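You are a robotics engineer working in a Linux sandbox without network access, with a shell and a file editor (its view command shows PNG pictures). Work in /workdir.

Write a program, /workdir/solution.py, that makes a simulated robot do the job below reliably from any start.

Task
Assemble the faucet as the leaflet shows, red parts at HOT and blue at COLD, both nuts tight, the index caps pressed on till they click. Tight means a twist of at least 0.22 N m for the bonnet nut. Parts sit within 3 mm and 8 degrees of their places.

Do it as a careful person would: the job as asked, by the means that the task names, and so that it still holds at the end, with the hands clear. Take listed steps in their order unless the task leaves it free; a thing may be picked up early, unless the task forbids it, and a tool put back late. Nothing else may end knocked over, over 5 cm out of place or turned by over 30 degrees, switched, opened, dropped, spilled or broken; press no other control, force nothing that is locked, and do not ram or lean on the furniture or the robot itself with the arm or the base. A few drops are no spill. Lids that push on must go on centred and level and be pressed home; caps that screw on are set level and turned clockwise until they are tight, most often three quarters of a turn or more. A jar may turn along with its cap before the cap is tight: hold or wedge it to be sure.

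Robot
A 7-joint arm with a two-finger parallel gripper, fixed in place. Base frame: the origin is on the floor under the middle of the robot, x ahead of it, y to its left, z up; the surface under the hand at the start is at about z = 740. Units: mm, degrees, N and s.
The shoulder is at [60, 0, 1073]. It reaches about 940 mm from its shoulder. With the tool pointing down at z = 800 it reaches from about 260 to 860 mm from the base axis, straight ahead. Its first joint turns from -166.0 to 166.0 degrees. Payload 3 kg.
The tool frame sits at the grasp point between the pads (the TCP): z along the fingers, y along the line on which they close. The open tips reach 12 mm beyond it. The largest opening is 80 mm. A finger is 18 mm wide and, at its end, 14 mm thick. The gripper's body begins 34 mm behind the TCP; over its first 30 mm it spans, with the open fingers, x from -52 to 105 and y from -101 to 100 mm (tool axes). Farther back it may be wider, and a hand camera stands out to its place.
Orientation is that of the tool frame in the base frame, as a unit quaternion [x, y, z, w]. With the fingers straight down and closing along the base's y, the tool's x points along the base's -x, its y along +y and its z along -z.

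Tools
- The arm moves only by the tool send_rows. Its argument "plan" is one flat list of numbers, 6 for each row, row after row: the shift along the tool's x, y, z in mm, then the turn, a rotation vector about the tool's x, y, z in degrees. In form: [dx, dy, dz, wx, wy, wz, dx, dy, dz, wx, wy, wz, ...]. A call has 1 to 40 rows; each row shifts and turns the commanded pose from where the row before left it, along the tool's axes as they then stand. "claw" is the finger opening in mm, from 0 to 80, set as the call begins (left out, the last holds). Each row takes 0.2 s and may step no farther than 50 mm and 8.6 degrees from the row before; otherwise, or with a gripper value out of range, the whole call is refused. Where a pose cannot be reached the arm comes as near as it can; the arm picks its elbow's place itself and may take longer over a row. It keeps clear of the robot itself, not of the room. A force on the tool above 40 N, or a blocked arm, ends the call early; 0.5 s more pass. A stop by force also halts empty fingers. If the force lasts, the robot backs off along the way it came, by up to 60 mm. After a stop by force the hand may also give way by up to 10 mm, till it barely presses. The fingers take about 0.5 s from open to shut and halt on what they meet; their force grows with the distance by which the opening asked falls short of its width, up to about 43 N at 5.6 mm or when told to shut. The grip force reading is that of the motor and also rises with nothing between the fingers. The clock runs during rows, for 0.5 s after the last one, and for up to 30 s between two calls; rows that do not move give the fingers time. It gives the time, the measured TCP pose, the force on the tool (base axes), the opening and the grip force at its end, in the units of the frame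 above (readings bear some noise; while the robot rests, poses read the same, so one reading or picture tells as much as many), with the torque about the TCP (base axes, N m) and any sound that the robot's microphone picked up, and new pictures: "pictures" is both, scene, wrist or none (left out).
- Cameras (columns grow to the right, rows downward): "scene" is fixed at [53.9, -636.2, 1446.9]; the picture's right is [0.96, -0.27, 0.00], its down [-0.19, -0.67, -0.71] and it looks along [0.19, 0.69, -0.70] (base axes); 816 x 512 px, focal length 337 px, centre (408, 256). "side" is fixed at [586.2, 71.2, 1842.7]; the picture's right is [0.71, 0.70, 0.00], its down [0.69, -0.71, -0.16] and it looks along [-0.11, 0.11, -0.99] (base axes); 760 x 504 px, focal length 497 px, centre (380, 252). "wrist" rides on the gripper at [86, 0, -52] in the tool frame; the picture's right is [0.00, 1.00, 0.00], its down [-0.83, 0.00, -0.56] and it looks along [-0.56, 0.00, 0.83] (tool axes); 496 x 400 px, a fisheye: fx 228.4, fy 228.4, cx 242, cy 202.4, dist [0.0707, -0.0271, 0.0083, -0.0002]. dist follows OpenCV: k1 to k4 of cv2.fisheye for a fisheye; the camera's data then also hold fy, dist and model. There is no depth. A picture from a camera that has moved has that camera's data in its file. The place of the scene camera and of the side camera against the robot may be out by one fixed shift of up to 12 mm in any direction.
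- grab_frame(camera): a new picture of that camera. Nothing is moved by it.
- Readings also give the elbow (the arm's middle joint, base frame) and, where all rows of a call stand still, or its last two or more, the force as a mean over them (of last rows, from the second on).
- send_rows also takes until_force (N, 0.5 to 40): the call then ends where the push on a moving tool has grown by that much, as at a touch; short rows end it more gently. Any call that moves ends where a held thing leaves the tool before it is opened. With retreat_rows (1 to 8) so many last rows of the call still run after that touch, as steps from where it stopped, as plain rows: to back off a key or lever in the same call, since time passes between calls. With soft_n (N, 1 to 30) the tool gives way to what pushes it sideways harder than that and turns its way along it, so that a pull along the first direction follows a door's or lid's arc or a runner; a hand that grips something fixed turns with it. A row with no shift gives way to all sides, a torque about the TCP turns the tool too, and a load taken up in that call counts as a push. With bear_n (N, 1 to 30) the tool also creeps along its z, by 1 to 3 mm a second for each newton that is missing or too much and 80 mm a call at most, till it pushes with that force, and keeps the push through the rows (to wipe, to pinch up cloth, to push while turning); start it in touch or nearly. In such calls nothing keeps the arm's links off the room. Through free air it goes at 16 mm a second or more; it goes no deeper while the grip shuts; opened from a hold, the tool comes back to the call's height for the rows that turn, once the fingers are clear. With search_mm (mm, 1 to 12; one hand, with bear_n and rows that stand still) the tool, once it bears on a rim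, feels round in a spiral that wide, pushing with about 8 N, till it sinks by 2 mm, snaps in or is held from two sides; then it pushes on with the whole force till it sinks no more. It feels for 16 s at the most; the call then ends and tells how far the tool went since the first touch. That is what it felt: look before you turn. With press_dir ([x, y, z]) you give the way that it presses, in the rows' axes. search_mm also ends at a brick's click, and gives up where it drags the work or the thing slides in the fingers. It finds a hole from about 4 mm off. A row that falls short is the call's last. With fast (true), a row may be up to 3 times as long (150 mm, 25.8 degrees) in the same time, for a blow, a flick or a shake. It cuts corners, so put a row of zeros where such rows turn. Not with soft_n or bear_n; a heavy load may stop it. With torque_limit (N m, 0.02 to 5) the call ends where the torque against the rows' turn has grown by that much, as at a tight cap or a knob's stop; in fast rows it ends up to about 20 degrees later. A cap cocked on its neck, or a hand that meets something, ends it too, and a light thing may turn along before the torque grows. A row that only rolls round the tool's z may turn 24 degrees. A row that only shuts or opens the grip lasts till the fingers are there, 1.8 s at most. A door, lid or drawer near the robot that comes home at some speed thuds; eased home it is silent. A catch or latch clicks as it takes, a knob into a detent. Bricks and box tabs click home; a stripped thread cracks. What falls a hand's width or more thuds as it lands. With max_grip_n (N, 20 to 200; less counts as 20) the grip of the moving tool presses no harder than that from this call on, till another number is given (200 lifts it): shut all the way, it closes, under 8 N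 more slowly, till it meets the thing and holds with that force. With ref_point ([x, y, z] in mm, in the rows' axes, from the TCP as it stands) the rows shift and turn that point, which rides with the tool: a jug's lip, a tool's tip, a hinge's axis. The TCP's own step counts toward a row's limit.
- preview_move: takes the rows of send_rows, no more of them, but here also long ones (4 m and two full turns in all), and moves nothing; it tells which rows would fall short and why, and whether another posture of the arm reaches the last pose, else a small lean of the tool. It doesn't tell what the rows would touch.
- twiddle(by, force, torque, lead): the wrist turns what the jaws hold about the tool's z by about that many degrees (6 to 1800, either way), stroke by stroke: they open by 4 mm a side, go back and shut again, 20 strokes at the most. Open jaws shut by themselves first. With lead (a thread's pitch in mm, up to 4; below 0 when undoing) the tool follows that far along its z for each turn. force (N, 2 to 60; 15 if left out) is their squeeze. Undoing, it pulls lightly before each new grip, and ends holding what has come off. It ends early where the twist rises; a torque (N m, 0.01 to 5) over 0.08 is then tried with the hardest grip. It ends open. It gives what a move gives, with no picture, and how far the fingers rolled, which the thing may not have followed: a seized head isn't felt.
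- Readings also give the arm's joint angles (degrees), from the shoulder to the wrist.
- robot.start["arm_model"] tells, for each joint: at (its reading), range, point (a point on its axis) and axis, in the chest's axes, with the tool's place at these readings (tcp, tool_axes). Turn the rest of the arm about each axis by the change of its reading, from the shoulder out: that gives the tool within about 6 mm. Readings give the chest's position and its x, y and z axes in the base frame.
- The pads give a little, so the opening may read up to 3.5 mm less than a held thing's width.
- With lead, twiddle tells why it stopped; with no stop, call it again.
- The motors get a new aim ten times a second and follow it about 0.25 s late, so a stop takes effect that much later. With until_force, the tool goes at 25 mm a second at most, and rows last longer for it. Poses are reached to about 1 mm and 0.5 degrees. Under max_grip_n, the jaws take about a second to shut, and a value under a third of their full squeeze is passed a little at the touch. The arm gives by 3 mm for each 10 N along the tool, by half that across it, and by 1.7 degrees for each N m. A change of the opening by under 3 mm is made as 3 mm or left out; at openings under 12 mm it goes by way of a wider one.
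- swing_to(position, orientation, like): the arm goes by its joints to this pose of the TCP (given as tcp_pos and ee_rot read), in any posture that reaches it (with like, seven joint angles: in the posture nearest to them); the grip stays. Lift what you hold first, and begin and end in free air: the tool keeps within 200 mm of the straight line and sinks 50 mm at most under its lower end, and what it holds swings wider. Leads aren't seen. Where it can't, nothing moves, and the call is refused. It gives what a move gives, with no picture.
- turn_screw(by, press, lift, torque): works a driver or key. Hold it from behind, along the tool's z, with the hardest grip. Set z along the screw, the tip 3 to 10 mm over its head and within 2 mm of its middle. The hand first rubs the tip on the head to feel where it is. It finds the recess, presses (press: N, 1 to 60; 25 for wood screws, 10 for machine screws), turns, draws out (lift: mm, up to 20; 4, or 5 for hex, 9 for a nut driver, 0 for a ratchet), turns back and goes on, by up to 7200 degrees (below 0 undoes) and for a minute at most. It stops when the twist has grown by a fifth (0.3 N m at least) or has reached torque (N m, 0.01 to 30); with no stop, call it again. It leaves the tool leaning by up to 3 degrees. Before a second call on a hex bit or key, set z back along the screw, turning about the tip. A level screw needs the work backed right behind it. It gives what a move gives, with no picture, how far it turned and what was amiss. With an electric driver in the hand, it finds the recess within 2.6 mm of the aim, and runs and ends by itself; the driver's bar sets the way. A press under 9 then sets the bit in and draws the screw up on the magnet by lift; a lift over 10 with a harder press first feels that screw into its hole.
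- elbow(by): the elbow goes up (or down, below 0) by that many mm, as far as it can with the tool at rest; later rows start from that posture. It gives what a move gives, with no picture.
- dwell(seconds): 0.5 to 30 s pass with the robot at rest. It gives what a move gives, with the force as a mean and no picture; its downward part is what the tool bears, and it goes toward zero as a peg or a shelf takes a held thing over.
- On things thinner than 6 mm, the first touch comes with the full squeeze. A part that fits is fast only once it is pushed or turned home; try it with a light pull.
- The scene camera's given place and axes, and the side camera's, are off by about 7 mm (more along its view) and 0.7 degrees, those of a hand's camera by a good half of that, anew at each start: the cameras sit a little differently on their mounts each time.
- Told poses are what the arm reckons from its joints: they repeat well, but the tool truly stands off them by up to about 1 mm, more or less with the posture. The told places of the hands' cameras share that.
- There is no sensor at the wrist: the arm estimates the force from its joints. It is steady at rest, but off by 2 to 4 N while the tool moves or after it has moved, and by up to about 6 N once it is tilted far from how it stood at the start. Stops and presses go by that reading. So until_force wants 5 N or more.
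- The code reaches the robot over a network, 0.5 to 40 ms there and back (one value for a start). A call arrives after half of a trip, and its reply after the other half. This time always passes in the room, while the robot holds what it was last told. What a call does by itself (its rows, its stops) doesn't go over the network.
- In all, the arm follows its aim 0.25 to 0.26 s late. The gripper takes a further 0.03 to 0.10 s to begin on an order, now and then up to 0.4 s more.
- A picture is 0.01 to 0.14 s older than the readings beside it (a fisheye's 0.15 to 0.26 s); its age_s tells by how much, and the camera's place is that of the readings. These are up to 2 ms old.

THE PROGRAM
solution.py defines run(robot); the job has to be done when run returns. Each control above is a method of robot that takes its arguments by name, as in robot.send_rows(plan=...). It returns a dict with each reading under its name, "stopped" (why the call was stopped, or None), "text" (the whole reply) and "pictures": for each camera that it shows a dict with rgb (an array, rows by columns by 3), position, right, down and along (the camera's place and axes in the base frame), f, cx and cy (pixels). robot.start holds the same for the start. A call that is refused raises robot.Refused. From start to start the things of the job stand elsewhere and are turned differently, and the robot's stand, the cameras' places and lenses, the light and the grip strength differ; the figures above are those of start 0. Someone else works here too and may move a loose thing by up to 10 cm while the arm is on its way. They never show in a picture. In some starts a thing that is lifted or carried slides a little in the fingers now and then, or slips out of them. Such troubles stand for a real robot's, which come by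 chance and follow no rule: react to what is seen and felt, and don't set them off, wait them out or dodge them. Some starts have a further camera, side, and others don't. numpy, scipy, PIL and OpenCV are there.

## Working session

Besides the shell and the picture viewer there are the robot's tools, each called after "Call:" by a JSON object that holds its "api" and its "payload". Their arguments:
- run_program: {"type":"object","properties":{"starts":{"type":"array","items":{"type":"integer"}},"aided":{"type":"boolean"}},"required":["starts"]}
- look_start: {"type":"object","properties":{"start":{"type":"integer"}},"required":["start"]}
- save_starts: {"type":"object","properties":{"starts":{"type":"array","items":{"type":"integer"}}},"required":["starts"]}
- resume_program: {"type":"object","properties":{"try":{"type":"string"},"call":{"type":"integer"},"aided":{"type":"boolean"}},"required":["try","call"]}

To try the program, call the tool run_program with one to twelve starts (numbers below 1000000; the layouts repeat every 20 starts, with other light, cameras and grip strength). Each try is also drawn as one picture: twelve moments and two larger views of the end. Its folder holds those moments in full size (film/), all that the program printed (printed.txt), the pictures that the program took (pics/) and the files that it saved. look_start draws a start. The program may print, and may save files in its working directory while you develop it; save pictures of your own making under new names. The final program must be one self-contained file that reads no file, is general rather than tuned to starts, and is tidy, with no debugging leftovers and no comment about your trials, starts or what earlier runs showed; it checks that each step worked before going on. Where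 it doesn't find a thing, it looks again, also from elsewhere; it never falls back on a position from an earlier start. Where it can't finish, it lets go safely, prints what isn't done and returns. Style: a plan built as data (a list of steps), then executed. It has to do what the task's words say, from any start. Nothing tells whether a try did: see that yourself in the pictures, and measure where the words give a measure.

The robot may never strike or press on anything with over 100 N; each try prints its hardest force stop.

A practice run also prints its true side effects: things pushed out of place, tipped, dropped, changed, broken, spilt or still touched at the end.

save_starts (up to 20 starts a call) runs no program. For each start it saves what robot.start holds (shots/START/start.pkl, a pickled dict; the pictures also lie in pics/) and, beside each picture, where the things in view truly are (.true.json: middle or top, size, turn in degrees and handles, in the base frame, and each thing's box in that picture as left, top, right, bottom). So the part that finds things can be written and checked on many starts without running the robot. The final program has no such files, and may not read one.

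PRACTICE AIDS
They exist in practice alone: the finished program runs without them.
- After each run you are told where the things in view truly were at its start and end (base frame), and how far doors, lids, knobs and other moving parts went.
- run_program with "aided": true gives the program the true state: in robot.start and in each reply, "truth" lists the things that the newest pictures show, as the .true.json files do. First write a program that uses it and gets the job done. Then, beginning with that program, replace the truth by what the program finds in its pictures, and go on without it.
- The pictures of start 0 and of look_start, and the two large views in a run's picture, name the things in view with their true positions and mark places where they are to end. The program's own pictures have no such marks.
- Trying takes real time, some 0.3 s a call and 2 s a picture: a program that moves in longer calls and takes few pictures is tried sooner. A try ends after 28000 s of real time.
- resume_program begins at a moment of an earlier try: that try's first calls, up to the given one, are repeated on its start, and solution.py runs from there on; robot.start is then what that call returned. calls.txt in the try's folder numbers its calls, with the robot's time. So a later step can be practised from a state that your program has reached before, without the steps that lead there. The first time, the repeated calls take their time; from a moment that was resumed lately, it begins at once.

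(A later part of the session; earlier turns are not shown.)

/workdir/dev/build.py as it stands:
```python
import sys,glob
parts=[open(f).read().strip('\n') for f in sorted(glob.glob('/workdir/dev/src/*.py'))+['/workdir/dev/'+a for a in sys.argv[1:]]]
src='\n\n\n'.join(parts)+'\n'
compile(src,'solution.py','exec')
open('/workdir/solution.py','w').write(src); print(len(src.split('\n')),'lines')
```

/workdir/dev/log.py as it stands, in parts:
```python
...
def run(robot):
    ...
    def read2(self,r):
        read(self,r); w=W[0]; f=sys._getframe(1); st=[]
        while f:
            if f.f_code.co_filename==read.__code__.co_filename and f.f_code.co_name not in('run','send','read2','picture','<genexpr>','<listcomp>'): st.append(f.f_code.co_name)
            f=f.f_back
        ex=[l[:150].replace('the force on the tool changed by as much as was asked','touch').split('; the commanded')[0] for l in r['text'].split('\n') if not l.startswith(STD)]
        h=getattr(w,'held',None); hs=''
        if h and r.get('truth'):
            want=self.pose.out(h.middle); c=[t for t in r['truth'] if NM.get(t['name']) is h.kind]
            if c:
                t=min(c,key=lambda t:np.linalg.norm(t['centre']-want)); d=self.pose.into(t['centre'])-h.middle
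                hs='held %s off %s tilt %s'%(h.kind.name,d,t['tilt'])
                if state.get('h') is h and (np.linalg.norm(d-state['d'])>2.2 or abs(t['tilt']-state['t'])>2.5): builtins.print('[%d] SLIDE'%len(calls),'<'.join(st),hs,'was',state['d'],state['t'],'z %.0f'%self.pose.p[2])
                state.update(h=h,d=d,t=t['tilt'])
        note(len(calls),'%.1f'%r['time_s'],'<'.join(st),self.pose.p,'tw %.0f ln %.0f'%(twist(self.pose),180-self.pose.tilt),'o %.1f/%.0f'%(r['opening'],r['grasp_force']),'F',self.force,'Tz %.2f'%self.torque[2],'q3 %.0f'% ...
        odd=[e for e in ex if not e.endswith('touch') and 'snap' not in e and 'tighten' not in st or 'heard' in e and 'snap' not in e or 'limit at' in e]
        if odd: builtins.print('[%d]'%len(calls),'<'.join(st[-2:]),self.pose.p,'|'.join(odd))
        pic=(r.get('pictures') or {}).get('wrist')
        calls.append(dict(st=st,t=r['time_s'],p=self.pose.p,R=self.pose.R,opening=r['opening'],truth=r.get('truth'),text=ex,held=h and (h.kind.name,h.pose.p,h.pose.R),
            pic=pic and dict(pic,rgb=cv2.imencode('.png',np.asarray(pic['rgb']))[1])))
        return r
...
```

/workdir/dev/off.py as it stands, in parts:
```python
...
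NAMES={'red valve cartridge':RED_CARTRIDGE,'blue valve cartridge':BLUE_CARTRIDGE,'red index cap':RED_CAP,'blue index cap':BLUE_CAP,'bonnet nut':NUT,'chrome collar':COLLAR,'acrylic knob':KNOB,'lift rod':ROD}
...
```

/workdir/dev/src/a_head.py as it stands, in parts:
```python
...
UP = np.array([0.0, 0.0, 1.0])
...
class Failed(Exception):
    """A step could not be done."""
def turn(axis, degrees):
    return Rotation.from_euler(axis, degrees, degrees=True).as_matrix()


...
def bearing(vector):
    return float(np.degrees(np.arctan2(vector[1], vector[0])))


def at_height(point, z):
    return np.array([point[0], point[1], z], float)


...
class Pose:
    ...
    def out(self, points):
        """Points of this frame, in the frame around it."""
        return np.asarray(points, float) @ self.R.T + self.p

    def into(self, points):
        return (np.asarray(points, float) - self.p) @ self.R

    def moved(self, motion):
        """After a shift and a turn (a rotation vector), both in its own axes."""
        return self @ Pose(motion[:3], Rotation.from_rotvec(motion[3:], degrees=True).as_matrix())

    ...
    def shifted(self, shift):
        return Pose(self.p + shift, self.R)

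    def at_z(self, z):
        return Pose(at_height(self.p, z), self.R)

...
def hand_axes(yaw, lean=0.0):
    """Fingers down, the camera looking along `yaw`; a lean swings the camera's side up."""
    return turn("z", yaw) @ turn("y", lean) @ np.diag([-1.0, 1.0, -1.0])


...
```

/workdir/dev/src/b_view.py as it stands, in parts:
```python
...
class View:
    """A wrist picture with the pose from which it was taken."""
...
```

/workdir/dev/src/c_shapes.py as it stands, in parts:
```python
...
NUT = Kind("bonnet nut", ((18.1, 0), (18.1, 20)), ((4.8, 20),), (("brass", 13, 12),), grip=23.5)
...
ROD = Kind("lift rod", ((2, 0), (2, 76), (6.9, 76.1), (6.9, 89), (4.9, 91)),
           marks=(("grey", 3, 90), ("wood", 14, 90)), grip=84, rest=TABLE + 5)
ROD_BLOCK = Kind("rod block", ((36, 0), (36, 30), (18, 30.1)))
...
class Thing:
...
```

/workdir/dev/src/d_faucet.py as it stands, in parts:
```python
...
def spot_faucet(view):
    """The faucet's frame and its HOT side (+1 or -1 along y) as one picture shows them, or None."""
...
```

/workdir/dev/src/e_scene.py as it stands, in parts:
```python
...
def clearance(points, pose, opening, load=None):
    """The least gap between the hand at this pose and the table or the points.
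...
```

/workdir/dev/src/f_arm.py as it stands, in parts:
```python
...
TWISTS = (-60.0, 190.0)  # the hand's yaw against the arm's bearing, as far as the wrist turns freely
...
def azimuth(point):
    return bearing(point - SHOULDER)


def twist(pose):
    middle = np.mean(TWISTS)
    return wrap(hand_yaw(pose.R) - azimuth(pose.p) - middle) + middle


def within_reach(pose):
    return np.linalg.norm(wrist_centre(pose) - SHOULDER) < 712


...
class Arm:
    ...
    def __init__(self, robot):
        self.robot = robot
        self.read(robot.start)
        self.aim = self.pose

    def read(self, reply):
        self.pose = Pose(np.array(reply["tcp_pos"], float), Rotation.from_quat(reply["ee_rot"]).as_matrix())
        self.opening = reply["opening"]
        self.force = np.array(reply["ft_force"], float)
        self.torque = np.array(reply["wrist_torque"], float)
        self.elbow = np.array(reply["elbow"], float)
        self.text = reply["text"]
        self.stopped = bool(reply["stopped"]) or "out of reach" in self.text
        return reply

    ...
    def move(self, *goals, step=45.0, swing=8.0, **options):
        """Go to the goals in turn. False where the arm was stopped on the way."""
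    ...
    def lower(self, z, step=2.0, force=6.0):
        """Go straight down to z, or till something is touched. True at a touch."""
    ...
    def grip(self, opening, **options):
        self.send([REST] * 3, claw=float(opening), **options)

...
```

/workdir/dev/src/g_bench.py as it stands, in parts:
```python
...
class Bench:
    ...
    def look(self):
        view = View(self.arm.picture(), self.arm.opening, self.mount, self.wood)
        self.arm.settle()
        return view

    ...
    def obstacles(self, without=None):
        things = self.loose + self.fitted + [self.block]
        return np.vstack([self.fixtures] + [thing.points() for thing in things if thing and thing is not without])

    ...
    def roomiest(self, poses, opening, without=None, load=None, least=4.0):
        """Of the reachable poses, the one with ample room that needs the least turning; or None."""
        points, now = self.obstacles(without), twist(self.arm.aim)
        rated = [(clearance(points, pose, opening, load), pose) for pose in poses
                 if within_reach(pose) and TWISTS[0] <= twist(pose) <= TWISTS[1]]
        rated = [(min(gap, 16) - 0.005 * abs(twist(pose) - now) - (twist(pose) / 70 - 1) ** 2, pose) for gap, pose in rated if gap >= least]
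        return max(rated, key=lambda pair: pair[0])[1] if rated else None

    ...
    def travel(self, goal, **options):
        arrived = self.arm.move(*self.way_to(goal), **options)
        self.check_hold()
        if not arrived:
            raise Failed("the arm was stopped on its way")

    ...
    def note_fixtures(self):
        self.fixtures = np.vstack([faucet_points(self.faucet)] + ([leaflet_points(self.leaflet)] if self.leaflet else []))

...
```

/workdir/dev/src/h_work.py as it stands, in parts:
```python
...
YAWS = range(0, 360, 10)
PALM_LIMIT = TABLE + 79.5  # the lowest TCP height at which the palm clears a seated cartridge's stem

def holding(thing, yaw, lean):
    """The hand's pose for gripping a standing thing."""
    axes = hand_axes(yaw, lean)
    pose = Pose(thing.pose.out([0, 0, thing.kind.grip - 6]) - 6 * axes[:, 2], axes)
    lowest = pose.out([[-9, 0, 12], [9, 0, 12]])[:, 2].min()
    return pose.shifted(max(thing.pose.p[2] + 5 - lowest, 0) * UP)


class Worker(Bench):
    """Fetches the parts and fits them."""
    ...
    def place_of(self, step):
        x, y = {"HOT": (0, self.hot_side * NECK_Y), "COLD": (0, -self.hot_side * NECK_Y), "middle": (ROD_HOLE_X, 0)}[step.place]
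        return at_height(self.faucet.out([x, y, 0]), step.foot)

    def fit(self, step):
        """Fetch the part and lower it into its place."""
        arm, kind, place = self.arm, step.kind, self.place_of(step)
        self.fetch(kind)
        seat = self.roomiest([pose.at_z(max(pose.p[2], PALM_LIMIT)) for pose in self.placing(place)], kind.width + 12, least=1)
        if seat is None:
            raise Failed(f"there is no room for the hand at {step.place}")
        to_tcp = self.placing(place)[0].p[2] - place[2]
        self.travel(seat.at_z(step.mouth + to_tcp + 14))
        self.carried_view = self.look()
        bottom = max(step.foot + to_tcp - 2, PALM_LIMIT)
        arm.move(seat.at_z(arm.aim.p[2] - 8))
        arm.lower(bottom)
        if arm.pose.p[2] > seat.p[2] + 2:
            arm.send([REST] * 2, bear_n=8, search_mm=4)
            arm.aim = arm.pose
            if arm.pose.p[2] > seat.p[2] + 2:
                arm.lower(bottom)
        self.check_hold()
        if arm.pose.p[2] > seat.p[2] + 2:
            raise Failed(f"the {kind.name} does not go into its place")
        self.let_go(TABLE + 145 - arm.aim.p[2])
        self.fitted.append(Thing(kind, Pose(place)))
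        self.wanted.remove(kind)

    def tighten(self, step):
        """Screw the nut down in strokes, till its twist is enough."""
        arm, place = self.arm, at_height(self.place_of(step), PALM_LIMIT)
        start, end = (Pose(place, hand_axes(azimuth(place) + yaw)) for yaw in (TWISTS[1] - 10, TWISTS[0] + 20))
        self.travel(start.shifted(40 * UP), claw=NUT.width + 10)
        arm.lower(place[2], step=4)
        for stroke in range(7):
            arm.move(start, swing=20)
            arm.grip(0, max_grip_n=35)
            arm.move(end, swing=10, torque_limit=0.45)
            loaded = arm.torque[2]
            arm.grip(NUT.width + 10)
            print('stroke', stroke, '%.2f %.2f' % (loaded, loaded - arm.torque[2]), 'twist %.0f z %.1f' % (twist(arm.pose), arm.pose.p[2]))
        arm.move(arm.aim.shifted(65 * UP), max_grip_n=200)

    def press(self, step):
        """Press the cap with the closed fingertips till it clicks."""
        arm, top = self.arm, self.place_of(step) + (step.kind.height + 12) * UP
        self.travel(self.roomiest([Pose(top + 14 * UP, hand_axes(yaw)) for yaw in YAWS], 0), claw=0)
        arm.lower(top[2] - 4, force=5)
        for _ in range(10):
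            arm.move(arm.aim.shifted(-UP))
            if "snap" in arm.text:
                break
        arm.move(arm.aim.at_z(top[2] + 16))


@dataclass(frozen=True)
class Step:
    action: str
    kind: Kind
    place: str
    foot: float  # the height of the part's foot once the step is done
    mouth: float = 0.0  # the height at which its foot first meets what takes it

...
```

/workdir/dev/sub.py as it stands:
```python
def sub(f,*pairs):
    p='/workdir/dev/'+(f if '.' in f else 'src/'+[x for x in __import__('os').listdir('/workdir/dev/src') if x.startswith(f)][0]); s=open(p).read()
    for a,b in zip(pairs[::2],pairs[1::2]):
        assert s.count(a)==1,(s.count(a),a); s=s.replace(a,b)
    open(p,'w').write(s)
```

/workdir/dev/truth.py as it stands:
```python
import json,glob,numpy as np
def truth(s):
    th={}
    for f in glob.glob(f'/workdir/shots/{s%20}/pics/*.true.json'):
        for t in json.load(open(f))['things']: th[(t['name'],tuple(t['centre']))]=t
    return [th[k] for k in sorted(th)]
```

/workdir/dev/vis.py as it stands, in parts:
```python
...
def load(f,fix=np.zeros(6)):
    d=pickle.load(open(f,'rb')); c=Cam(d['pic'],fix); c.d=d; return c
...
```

```bash
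cd /workdir
cd dev; python - <<'E'
from sub import sub
sub('f','''        self.robot = robot
''','''        self.robot, self.clicks = robot, 0
''','''        self.stopped = bool''','''        self.clicks += "snap" in self.text
        self.stopped = bool''')
s=open('src/h_work.py').read()
i=s.index('    def tighten('); j=s.index('@dataclass(frozen=True)\nclass Step')
s=s[:i]+'''    def tighten(self, step):
        """Screw the nut down in strokes, till it twice stands a twist well over the one asked."""
        arm, place = self.arm, at_height(self.place_of(step), PALM_LIMIT)
        start, end = (Pose(place, hand_axes(azimuth(place) + yaw)) for yaw in (TWISTS[1] - 20, TWISTS[0] + 20))
        self.travel(start.shifted(40 * UP), claw=NUT.width + 10)
        arm.lower(place[2], step=4)
        turned = proofs = 0
        while proofs < 2 and turned < 2000:
            arm.move(start, swing=20)
            arm.grip(0, max_grip_n=35)
            arm.move(end, swing=10, torque_limit=NUT_TWIST)
            stroke = twist(start) - twist(arm.pose)
            proofs = proofs + 1 if "torque grew" in arm.text and stroke < 70 else 0
            turned += max(stroke, 20)
            arm.grip(NUT.width + 10)
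        print('nut', round(turned), proofs)
        arm.move(arm.aim.shifted(65 * UP), max_grip_n=200)

    def press(self, step):
        """Press the cap with the closed fingertips till it has clicked."""
        arm, top = self.arm, self.place_of(step) + (step.kind.height + 12) * UP
        if arm.clicks:
            return
        self.travel(self.roomiest([Pose(top + 14 * UP, hand_axes(yaw)) for yaw in YAWS], 0), claw=0)
        arm.lower(top[2] - 4, force=5)
        for _ in range(7):
            if not arm.clicks:
                arm.move(arm.aim.shifted(-2 * UP), step=1)
        arm.move(arm.aim.at_z(top[2] + 16))
        if not arm.clicks:
            raise Failed(f"the {step.kind.name} did not click")


'''+s[j:]
open('src/h_work.py','w').write(s)
sub('h','''PALM_LIMIT = ''','''NUT_TWIST = 0.38  # the 0.22 N m asked, and a margin for the noise in the reading
PALM_LIMIT = ''','''        self.carried_view = self.look()
''','''        self.carried_view = self.look()
        arm.clicks = 0
''')
sub('log.py',"if state.get('h') is h and","if state.get('h') is h and 'let_go' not in st and","and 'snap' not in e and 'tighten' not in st or","and 'snap' not in e and 'tighten' not in st and 'raise_elbow' not in st or","'|'.join(odd))","'|'.join(odd).replace('the tool went since the first touch','search')[:110])")
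E
cd ..; python dev/build.py log.py
```

```text
1056 lines
```

Call:
{"api": "run_program", "payload": {"starts": [22,23,24,30,31,38], "aided": true}}

```text
start 22: the program ran to its end; ended at 443 s after 226 calls; force stops 0; side effects: none; picture: runs/021_start22/film.png
truly, at the start (base frame, mm): red valve cartridge middle [162.0, 696.0, 772.0], turned 138.0 degrees; chrome collar middle [254.0, 515.0, 753.0], turned -17.0 degrees; acrylic knob middle [478.0, 547.0, 757.0], turned -10.0 degrees; blue valve cartridge middle [1.0, 624.0, 772.0], turned 133.0 degrees; chrome collar middle [266.0, 339.0, 753.0], turned 169.0 degrees; acrylic knob middle [550.0, 429.0, 757.0], turned 85.0 degrees; lift rod middle [520.0, 127.0, 790.0], turned -29.0 degrees; bonnet nut middle [300.0, 787.0, 750.0], turned -69.0 degrees; red index cap middle [493.0, 329.0, 747.0], turned 57.0 degrees; bonnet nut middle [413.0, 638.0, 750.0], turned 112.0 degrees; blue index cap middle [307.0, 392.0, 747.0], turned -85.0 degrees; leaflet middle [617.0, 661.0, 873.0], turned -41.0 degrees
truly, at the end (base frame, mm): red valve cartridge middle [353.0, 552.0, 819.0], turned 118.0 degrees; chrome collar middle [354.0, 553.0, 800.0], turned -88.0 degrees; acrylic knob middle [478.0, 547.0, 757.0], turned -10.0 degrees; blue valve cartridge middle [425.0, 480.0, 819.0], turned 108.0 degrees; chrome collar middle [425.0, 481.0, 800.0], turned 179.0 degrees; acrylic knob middle [609.0, 414.0, 757.0], turned 89.0 degrees; lift rod middle [520.0, 127.0, 790.0], turned -29.0 degrees; bonnet nut middle [425.0, 480.0, 805.0], turned -37.0 degrees; red index cap middle [493.0, 329.0, 747.0], turned 57.0 degrees; bonnet nut middle [353.0, 552.0, 805.0], turned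 163.0 degrees; blue index cap middle [307.0, 392.0, 747.0], turned -85.0 degrees; rod block middle [519.0, 126.0, 755.0], turned -29.0 degrees
[50] SLIDE fit held blue cartridge off [-0.8  1.  -2.6] tilt 1 was [-0.6  0.1 -0.4] 0 z 835
[50] fit [426.6 479.6 835.1] search: [-0.3, 0.0, -2.4]
[116] nut 1242 2
[173] nut 1135 2
[218] fit knob at HOT: the knob is no longer where it was
[226] fit knob at HOT: there is no clear way for the hand
[226] fit knob at HOT: there is no clear way for the hand

start 23: the program ran to its end; ended at 88 s after 53 calls; force stops 0; side effects: none; picture: runs/021_start23/film.png
truly, at the start (base frame, mm): red valve cartridge middle [720.0, 337.0, 772.0], turned 168.0 degrees; chrome collar middle [532.0, 441.0, 753.0], turned -144.0 degrees; acrylic knob middle [567.0, 45.0, 757.0], turned 9.0 degrees; blue valve cartridge middle [587.0, 318.0, 772.0], turned 22.0 degrees; chrome collar middle [660.0, 247.0, 753.0], turned 159.0 degrees; acrylic knob middle [550.0, -264.0, 757.0], turned -22.0 degrees; lift rod middle [626.0, -132.0, 790.0], turned -81.0 degrees; bonnet nut middle [746.0, 452.0, 750.0], turned 30.0 degrees; red index cap middle [557.0, -176.0, 747.0], turned -73.0 degrees; bonnet nut middle [902.0, 251.0, 750.0], turned -91.0 degrees; blue index cap middle [744.0, -143.0, 747.0], turned 80.0 degrees; rod block middle [624.0, -131.0, 755.0], turned -81.0 degrees
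truly, at the end (base frame, mm): red valve cartridge middle [690.0, 141.0, 819.0], turned 148.0 degrees; chrome collar middle [532.0, 441.0, 753.0], turned -144.0 degrees; acrylic knob middle [567.0, 45.0, 757.0], turned 9.0 degrees; blue valve cartridge middle [690.0, 39.0, 819.0], turned -7.0 degrees; chrome collar middle [660.0, 247.0, 753.0], turned 159.0 degrees; acrylic knob middle [550.0, -264.0, 757.0], turned -22.0 degrees; lift rod middle [626.0, -132.0, 790.0], turned -81.0 degrees; bonnet nut middle [746.0, 452.0, 750.0], turned 30.0 degrees; red index cap middle [557.0, -176.0, 747.0], turned -73.0 degrees; bonnet nut middle [902.0, 251.0, 750.0], turned -91.0 degrees; blue index cap middle [744.0, -143.0, 747.0], turned 80.0 degrees; leaflet middle [902.0, -8.0, 873.0], turned -93.0 degrees; rod block middle [624.0, -131.0, 755.0], turned -81.0 degrees
[30] fit [689.8 141.  836.7] search: [-0.8, -0.3, -12.5]|stopped in row 2: it sank and bears again, or is held from two sides
[45] fit [689.5  39.3 837.3] search: [-0.3, 0.5, -12.1]|stopped in row 2: it sank and bears again, or is held from two sides
[49] fit bonnet nut at HOT: there is no room to grip the bonnet nut
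[51] fit bonnet nut at HOT: there is no room to grip the bonnet nut
[53] fit bonnet nut at HOT: there is no room to grip the bonnet nut

start 24: the program ran to its end; ended at 516 s after 278 calls; force stops 0; side effects: none; picture: runs/021_start24/film.png
truly, at the start (base frame, mm): red valve cartridge middle [640.0, 279.0, 772.0], turned 28.0 degrees; chrome collar middle [681.0, 209.0, 753.0], turned -132.0 degrees; acrylic knob middle [591.0, 21.0, 757.0], turned 59.0 degrees; blue valve cartridge middle [894.0, 308.0, 772.0], turned 81.0 degrees; chrome collar middle [571.0, 138.0, 753.0], turned 115.0 degrees; acrylic knob middle [674.0, -179.0, 757.0], turned -24.0 degrees; lift rod middle [739.0, -352.0, 790.0], turned -115.0 degrees; bonnet nut middle [678.0, 356.0, 750.0], turned -40.0 degrees; red index cap middle [590.0, -146.0, 747.0], turned -50.0 degrees; bonnet nut middle [769.0, 289.0, 750.0], turned 9.0 degrees; blue index cap middle [625.0, -58.0, 747.0], turned 98.0 degrees
truly, at the end (base frame, mm): red valve cartridge middle [740.0, 92.0, 819.0], turned 9.0 degrees; chrome collar middle [739.0, 91.0, 800.0], turned -142.0 degrees; acrylic knob middle [740.0, 91.0, 832.0], turned 69.0 degrees; blue valve cartridge middle [740.0, -10.0, 819.0], turned -9.0 degrees; chrome collar middle [740.0, -11.0, 800.0], turned 105.0 degrees; acrylic knob middle [740.0, -10.0, 832.0], turned -14.0 degrees; lift rod middle [760.0, 39.0, 810.0], turned -65.0 degrees; bonnet nut middle [740.0, -11.0, 805.0], turned -89.0 degrees; red index cap middle [740.0, 92.0, 852.0], turned -31.0 degrees; bonnet nut middle [740.0, 91.0, 805.0], turned -29.0 degrees; blue index cap middle [740.0, -10.0, 853.0], turned 107.0 degrees; leaflet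 middle [969.0, -49.0, 873.0], turned -90.0 degrees; rod block middle [738.0, -351.0, 755.0], turned -115.0 degrees
[101] nut 1111 2
[154] nut 1426 2
[236] fit [739.1  90.3 863.1] search: [-1.1, -0.9, -4.1]|stopped in row 2: it sank and bears again, or is held from two sides

start 30: the program ran to its end; ended at 453 s after 252 calls; force stops 0; side effects: none; picture: runs/021_start30/film.png
truly, at the start (base frame, mm): red valve cartridge middle [473.0, 426.0, 772.0], turned 69.0 degrees; chrome collar middle [660.0, 302.0, 753.0], turned 103.0 degrees; acrylic knob middle [426.0, 70.0, 757.0], turned -27.0 degrees; blue valve cartridge middle [691.0, 160.0, 772.0], turned -9.0 degrees; chrome collar middle [443.0, 520.0, 753.0], turned 97.0 degrees; acrylic knob middle [662.0, -10.0, 757.0], turned -78.0 degrees; lift rod middle [617.0, -199.0, 790.0], turned -55.0 degrees; bonnet nut middle [688.0, 486.0, 750.0], turned 23.0 degrees; red index cap middle [487.0, -61.0, 747.0], turned -23.0 degrees; bonnet nut middle [631.0, 412.0, 750.0], turned -54.0 degrees; blue index cap middle [555.0, -59.0, 747.0], turned 163.0 degrees; leaflet middle [852.0, 86.0, 873.0], turned -81.0 degrees
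truly, at the end (base frame, mm): red valve cartridge middle [590.0, 191.0, 819.0], turned 39.0 degrees; chrome collar middle [589.0, 191.0, 800.0], turned 4.0 degrees; acrylic knob middle [590.0, 89.0, 832.0], turned -18.0 degrees; blue valve cartridge middle [590.0, 90.0, 819.0], turned 31.0 degrees; chrome collar middle [590.0, 89.0, 800.0], turned 48.0 degrees; acrylic knob middle [590.0, 192.0, 832.0], turned -78.0 degrees; lift rod middle [608.0, 142.0, 810.0], turned -14.0 degrees; bonnet nut middle [590.0, 89.0, 805.0], turned -27.0 degrees; red index cap middle [590.0, 191.0, 852.0], turned 7.0 degrees; bonnet nut middle [590.0, 191.0, 805.0], turned -84.0 degrees; blue index cap middle [590.0, 90.0, 853.0], turned 174.0 degrees; leaflet middle [852.0, 86.0, 873.0], turned -81.0 degrees; rod block middle [615.0, -199.0, 755.0], turned -55.0 degrees
[89] nut 1118 2
[146] nut 1110 2

start 31: the program ran to its end; ended at 506 s after 252 calls; force stops 0; side effects: none; picture: runs/021_start31/film.png
truly, at the start (base frame, mm): red valve cartridge middle [436.0, 464.0, 772.0], turned 119.0 degrees; chrome collar middle [488.0, 209.0, 753.0], turned -137.0 degrees; acrylic knob middle [654.0, -89.0, 757.0], turned -19.0 degrees; blue valve cartridge middle [587.0, 397.0, 772.0], turned 177.0 degrees; chrome collar middle [515.0, 45.0, 753.0], turned -72.0 degrees; acrylic knob middle [726.0, 86.0, 757.0], turned -2.0 degrees; lift rod middle [518.0, -304.0, 790.0], turned -80.0 degrees; bonnet nut middle [713.0, 290.0, 750.0], turned 164.0 degrees; red index cap middle [455.0, -131.0, 747.0], turned 81.0 degrees; bonnet nut middle [623.0, 303.0, 750.0], turned 62.0 degrees; blue index cap middle [500.0, -59.0, 747.0], turned -128.0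 degrees; rod block middle [516.0, -304.0, 755.0], turned -80.0 degrees
truly, at the end (base frame, mm): red valve cartridge middle [640.0, 141.0, 819.0], turned 77.0 degrees; chrome collar middle [639.0, 141.0, 800.0], turned -148.0 degrees; acrylic knob middle [654.0, -89.0, 757.0], turned -19.0 degrees; blue valve cartridge middle [640.0, 39.0, 819.0], turned 147.0 degrees; chrome collar middle [533.0, 100.0, 753.0], turned -78.0 degrees; acrylic knob middle [726.0, 86.0, 757.0], turned -2.0 degrees; lift rod middle [518.0, -304.0, 790.0], turned -80.0 degrees; bonnet nut middle [640.0, 141.0, 805.0], turned 135.0 degrees; red index cap middle [455.0, -131.0, 747.0], turned 81.0 degrees; bonnet nut middle [640.0, 39.0, 805.0], turned 17.0 degrees; blue index cap middle [500.0, -59.0, 747.0], turned -128.0 degrees; rod block middle [516.0, -304.0, 755.0], turned -80.0 degrees
[90] nut 1136 2
[135] nut 1124 2
[140] fit collar at HOT: the collar is no longer where it was
[188] fit collar at COLD: no collar is to be seen
[220] fit collar at COLD: no collar is to be seen
[252] fit collar at COLD: no collar is to be seen

start 38: the program ran to its end; ended at 217 s after 114 calls; force stops 0; side effects: none; picture: runs/021_start38/film.png
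truly, at the start (base frame, mm): red valve cartridge middle [817.0, 230.0, 772.0], turned 85.0 degrees; chrome collar middle [549.0, 281.0, 753.0], turned 73.0 degrees; acrylic knob middle [571.0, 159.0, 757.0], turned 161.0 degrees; blue valve cartridge middle [808.0, 461.0, 772.0], turned 30.0 degrees; chrome collar middle [823.0, 334.0, 753.0], turned -115.0 degrees; acrylic knob middle [609.0, -109.0, 757.0], turned -101.0 degrees; lift rod middle [697.0, -247.0, 790.0], turned -93.0 degrees; bonnet nut middle [697.0, 468.0, 750.0], turned 149.0 degrees; red index cap middle [537.0, -148.0, 747.0], turned 175.0 degrees; bonnet nut middle [615.0, 239.0, 750.0], turned -174.0 degrees; blue index cap middle [615.0, -47.0, 747.0], turned -28.0 degrees
truly, at the end (base frame, mm): red valve cartridge middle [740.0, 142.0, 819.0], turned 75.0 degrees; chrome collar middle [549.0, 281.0, 753.0], turned 73.0 degrees; acrylic knob middle [571.0, 159.0, 757.0], turned 161.0 degrees; blue valve cartridge middle [740.0, 39.0, 819.0], turned 41.0 degrees; chrome collar middle [823.0, 334.0, 753.0], turned -115.0 degrees; acrylic knob middle [609.0, -109.0, 757.0], turned -101.0 degrees; lift rod middle [697.0, -247.0, 790.0], turned -93.0 degrees; bonnet nut middle [730.0, 534.0, 750.0], turned 152.0 degrees; red index cap middle [537.0, -148.0, 747.0], turned 175.0 degrees; bonnet nut middle [740.0, 141.0, 805.0], turned 160.0 degrees; blue index cap middle [615.0, -47.0, 747.0], turned -28.0 degrees; rod block middle [696.0, -246.0, 755.0], turned -93.0 degrees; leaflet middle [960.0, -21.0, 873.0], turned -89.0 degrees
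[101] nut 1113 2
[106] fit bonnet nut at COLD: the bonnet nut is no longer where it was
[114] fit bonnet nut at COLD: there is no clear way for the hand
[114] fit bonnet nut at COLD: there is no clear way for the hand
```

```bash
cd /workdir; ls runs/019_start25/film runs/019_start25/pics | head -30; python - <<'E'
import cv2,glob,numpy as np
fs=sorted(glob.glob('runs/019_start25/film/*'))
print([ (f[-20:],cv2.imread(f).shape) for f in fs[:3]])
T=[]
for i,(x,y) in ((0,(60,20)),(1,(330,120)),(6,(300,210)),(8,(200,220)),(10,(20,180)),(3,(240,210))):
    im=cv2.imread(fs[i]); s=im.shape[1]/816; T.append(cv2.resize(im[int(y*s):int((y+240)*s),int(x*s):int((x+240)*s)],(480,480),interpolation=cv2.INTER_CUBIC))
cv2.imwrite('dev/v.png',np.vstack([np.hstack(T[:3]),np.hstack(T[3:])]))
E
```

```text
runs/019_start25/film:
00_0s.png
01_25s.png
02_52s.png
03_67s.png
04_89s.png
05_125s.png
06_166s.png
07_210s.png
08_261s.png
09_309s.png
10_386s.png
11_475s.png

runs/019_start25/pics:
000_scene.json
000_scene.png
000_side.json
000_side.png
000_wrist.json
000_wrist.png
003_wrist.json
003_wrist.png
006_wrist.json
006_wrist.png
008_wrist.json
008_wrist.png
011_wrist.json
011_wrist.png
014_wrist.json
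[('art25/film/00_0s.png', (400, 640, 3)), ('rt25/film/01_25s.png', (400, 640, 3)), ('rt25/film/02_52s.png', (400, 640, 3))]
```

View /workdir/dev/v.png

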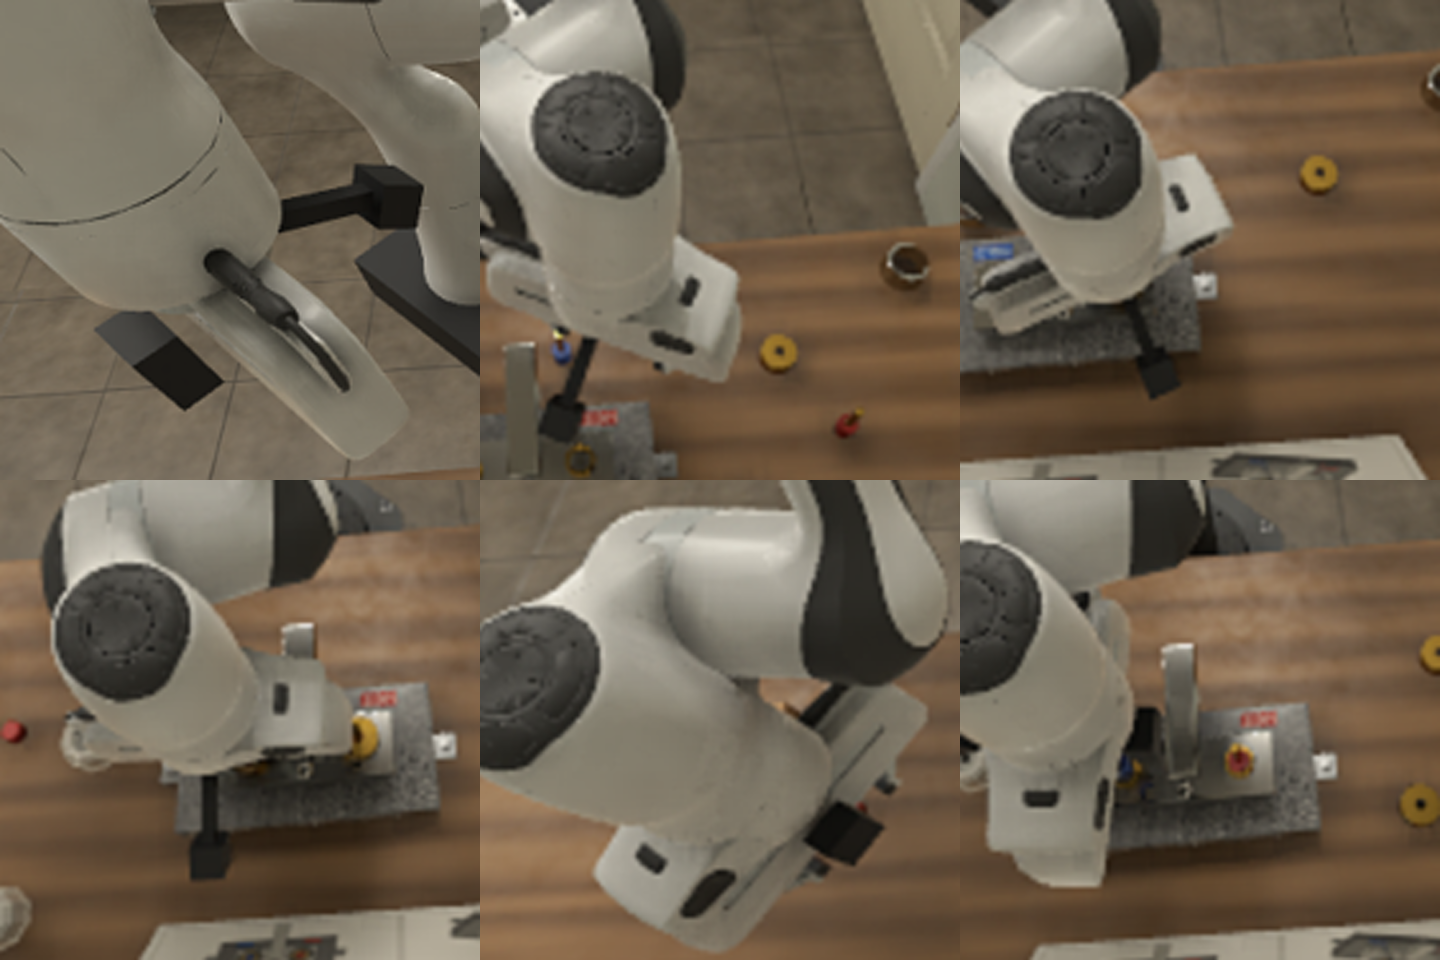

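```bash
cd /workdir; cd dev; python - <<'E'
from sub import sub
sub('e','''    return np.array(fingers + [[[-52, -101, -100], [32, 101, -34]], [[32, -35, -100], [105, 35, -34]],
                               [[-65, -65, -260], [65, 65, -100]]], float)''','''    return np.array(fingers + [[[-32, -101, -100], [32, 101, -34]], [[-52, -22, -100], [0, 22, -34]],
                               [[0, -20, -100], [105, 20, -38]], [[-55, -90, -260], [55, 90, -100]]], float)''')
E
cd ..; cat > dev/fake.py <<'E'
from off import *
import re
LEAF={}
for f in glob.glob('/workdir/runs/*/log.pkl'):
    pass
FR={3:(690,90,0),6:(353.5,622.3,45),8:(353.5,480.8,45),14:(353.5,551.5,45),18:(740,90,0)}
class FakeArm:
    opening=80
def layout(s):
    if s in FR: x,y,yaw=FR[s]; f=Pose(np.array([x,y,765.]),turn('z',yaw))
    else:
        d=pickle.load(open(f'/workdir/shots/{s}/start.pkl','rb')); f=spot_faucet(View(d['pictures']['wrist'],80,np.zeros(6)))[0]
        R=turn('z',round(bearing(f.R[:,0])/45)*45); q=f.p@R; q[:2]=np.round((q[:2]-40)/50)*50+40; f=Pose(R@q,R)
    w=Worker.__new__(Worker); w.arm=FakeArm(); w.arm.aim=Pose(at_height(f.p,900),hand_axes(60+azimuth(f.p))); w.arm.pose=w.arm.aim
    w.faucet=f; w.fitted=[]; w.held=None; w.mount=np.zeros(6); w.hot_side=1
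    L=[t for g in glob.glob(f'/workdir/shots/{s}/pics/*.true.json') for t in json.load(open(g))['things'] if t['name']=='leaflet']
    L=LEAVES.get(s) or (L and (*L[0]['centre'][:2],L[0]['yaw']))
    w.leaflet=Pose(np.array([L[0],L[1],740.]),turn('z',L[2]+90)).moved(np.array([-96.5,0,0,0,0,0])) if L else None
    w.note_fixtures()
    w.loose=[Thing(NAMES[t['name']],Pose(at_height(t['centre'],NAMES[t['name']].rest))) for t in truth(s) if t['name'] in NAMES]
    w.block=[Thing(ROD_BLOCK,t.pose.at_z(740)) for t in w.loose if t.kind is ROD][0]
    return w
LEAVES={0:(857,108,-86),3:(902,-8,-93),6:(493,766,-47),14:(583,728,-47),18:(960,-21,-89),5:(467,698,-47),2:(617,661,-41),4:(969,-49,-90),10:(852,86,-81)}
E
cat > dev/t14.py <<'E'
from fake import *
for s in range(20):
    w=layout(s); out=[]
    for t in w.loose:
        pts=w.obstacles(t) if t.kind is not ROD else w.obstacles(t)
        best={}
        for lean in (0,15,25,35,45):
            g=[clearance(pts,p,t.kind.width+14) for yaw in YAWS for way in {1,-1 if lean else 1} for p in [holding(t,yaw,lean*way)] if within_reach(p) and TWISTS[0]<=twist(p)<=TWISTS[1]]
            best[lean]=round(max(g),1) if g else None
            if g and max(g)>=6: break
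        if len(best)>1: out.append((t.kind.name,w.faucet.into(t.pose.p)[:2].round().tolist(),[None if b is None else float(b) for b in best.values()]))
    print(s,w.faucet.p[:2].round(),'leaf' if w.leaflet else 'NOLEAF',out)
E
python dev/t14.py
```

```text
0 [590. 190.] leaf [('bonnet nut', [100.0, 366.0], [None, None, 8.3])]
1 [ 590. -110.] leaf [('knob', [59.0, -444.0], [None, 7.9])]
2 [389. 516.] leaf [('blue cap', [-146.0, -30.0], [0.0, 2.9, 4.2, 1.6, 0.0]), ('bonnet nut', [129.0, 254.0], [None, 9.4]), ('collar', [-96.0, 95.0], [0.1, 5.8, 6.4])]
3 [690.  90.] leaf [('knob', [-123.0, -44.0], [0.0, 0.0, 5.8, 5.9, 5.4]), ('bonnet nut', [56.0, 362.0], [None, 9.4]), ('bonnet nut', [211.0, 162.0], [None, None, None, 0.0, 0.0])]Traceback (most recent call last):
  File "/workdir/dev/t14.py", line 3, in <module>
    w=layout(s); out=[]
  File "/workdir/dev/fake.py", line 12, in layout
    d=pickle.load(open(f'/workdir/shots/{s}/start.pkl','rb')); f=spot_faucet(View(d['pictures']['wrist'],80,np.zeros(6)))[0]
                                                                 ~~~~~~~~~~~~~~~~~~~~~~~~~~~~~~~~~~~~~~~~~~~~~~~~~~~~~~~~^^^
TypeError: 'NoneType' object is not subscriptable
```

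```bash
cd /workdir; ls; ls dev dev/src; wc -l dev/src/*.py
```

```text
dev
pics
runs
shots
solution.py
start0
dev:
ba.py
build.py
crop.py
e1.py
e10.py
e2.py
e3.py
e4.py
e5.py
e6.py
e7.py
e8.py
e9.py
fake.py
fix10.npy
fix10b.npy
fix10c.npy
lib.py
log.py
m0.png
m1.png
meas.py
meas2.py
mont.py
off.py
src
sub.py
t1.py
t10.py
t11.py
t12.py
t13.py
t14.py
t2.py
t3.py
t4.py
t5.py
t6.py
t7.py
t8.py
t9.py
tab.py
truth.py
v.png
v2.png
vis.py
x1.py
x2.py
x3.py

dev/src:
a_head.py
b_view.py
c_shapes.py
d_faucet.py
e_scene.py
f_arm.py
g_bench.py
h_work.py
  109 dev/src/a_head.py
  131 dev/src/b_view.py
  157 dev/src/c_shapes.py
   99 dev/src/d_faucet.py
   60 dev/src/e_scene.py
   97 dev/src/f_arm.py
  132 dev/src/g_bench.py
  216 dev/src/h_work.py
 1001 total
```

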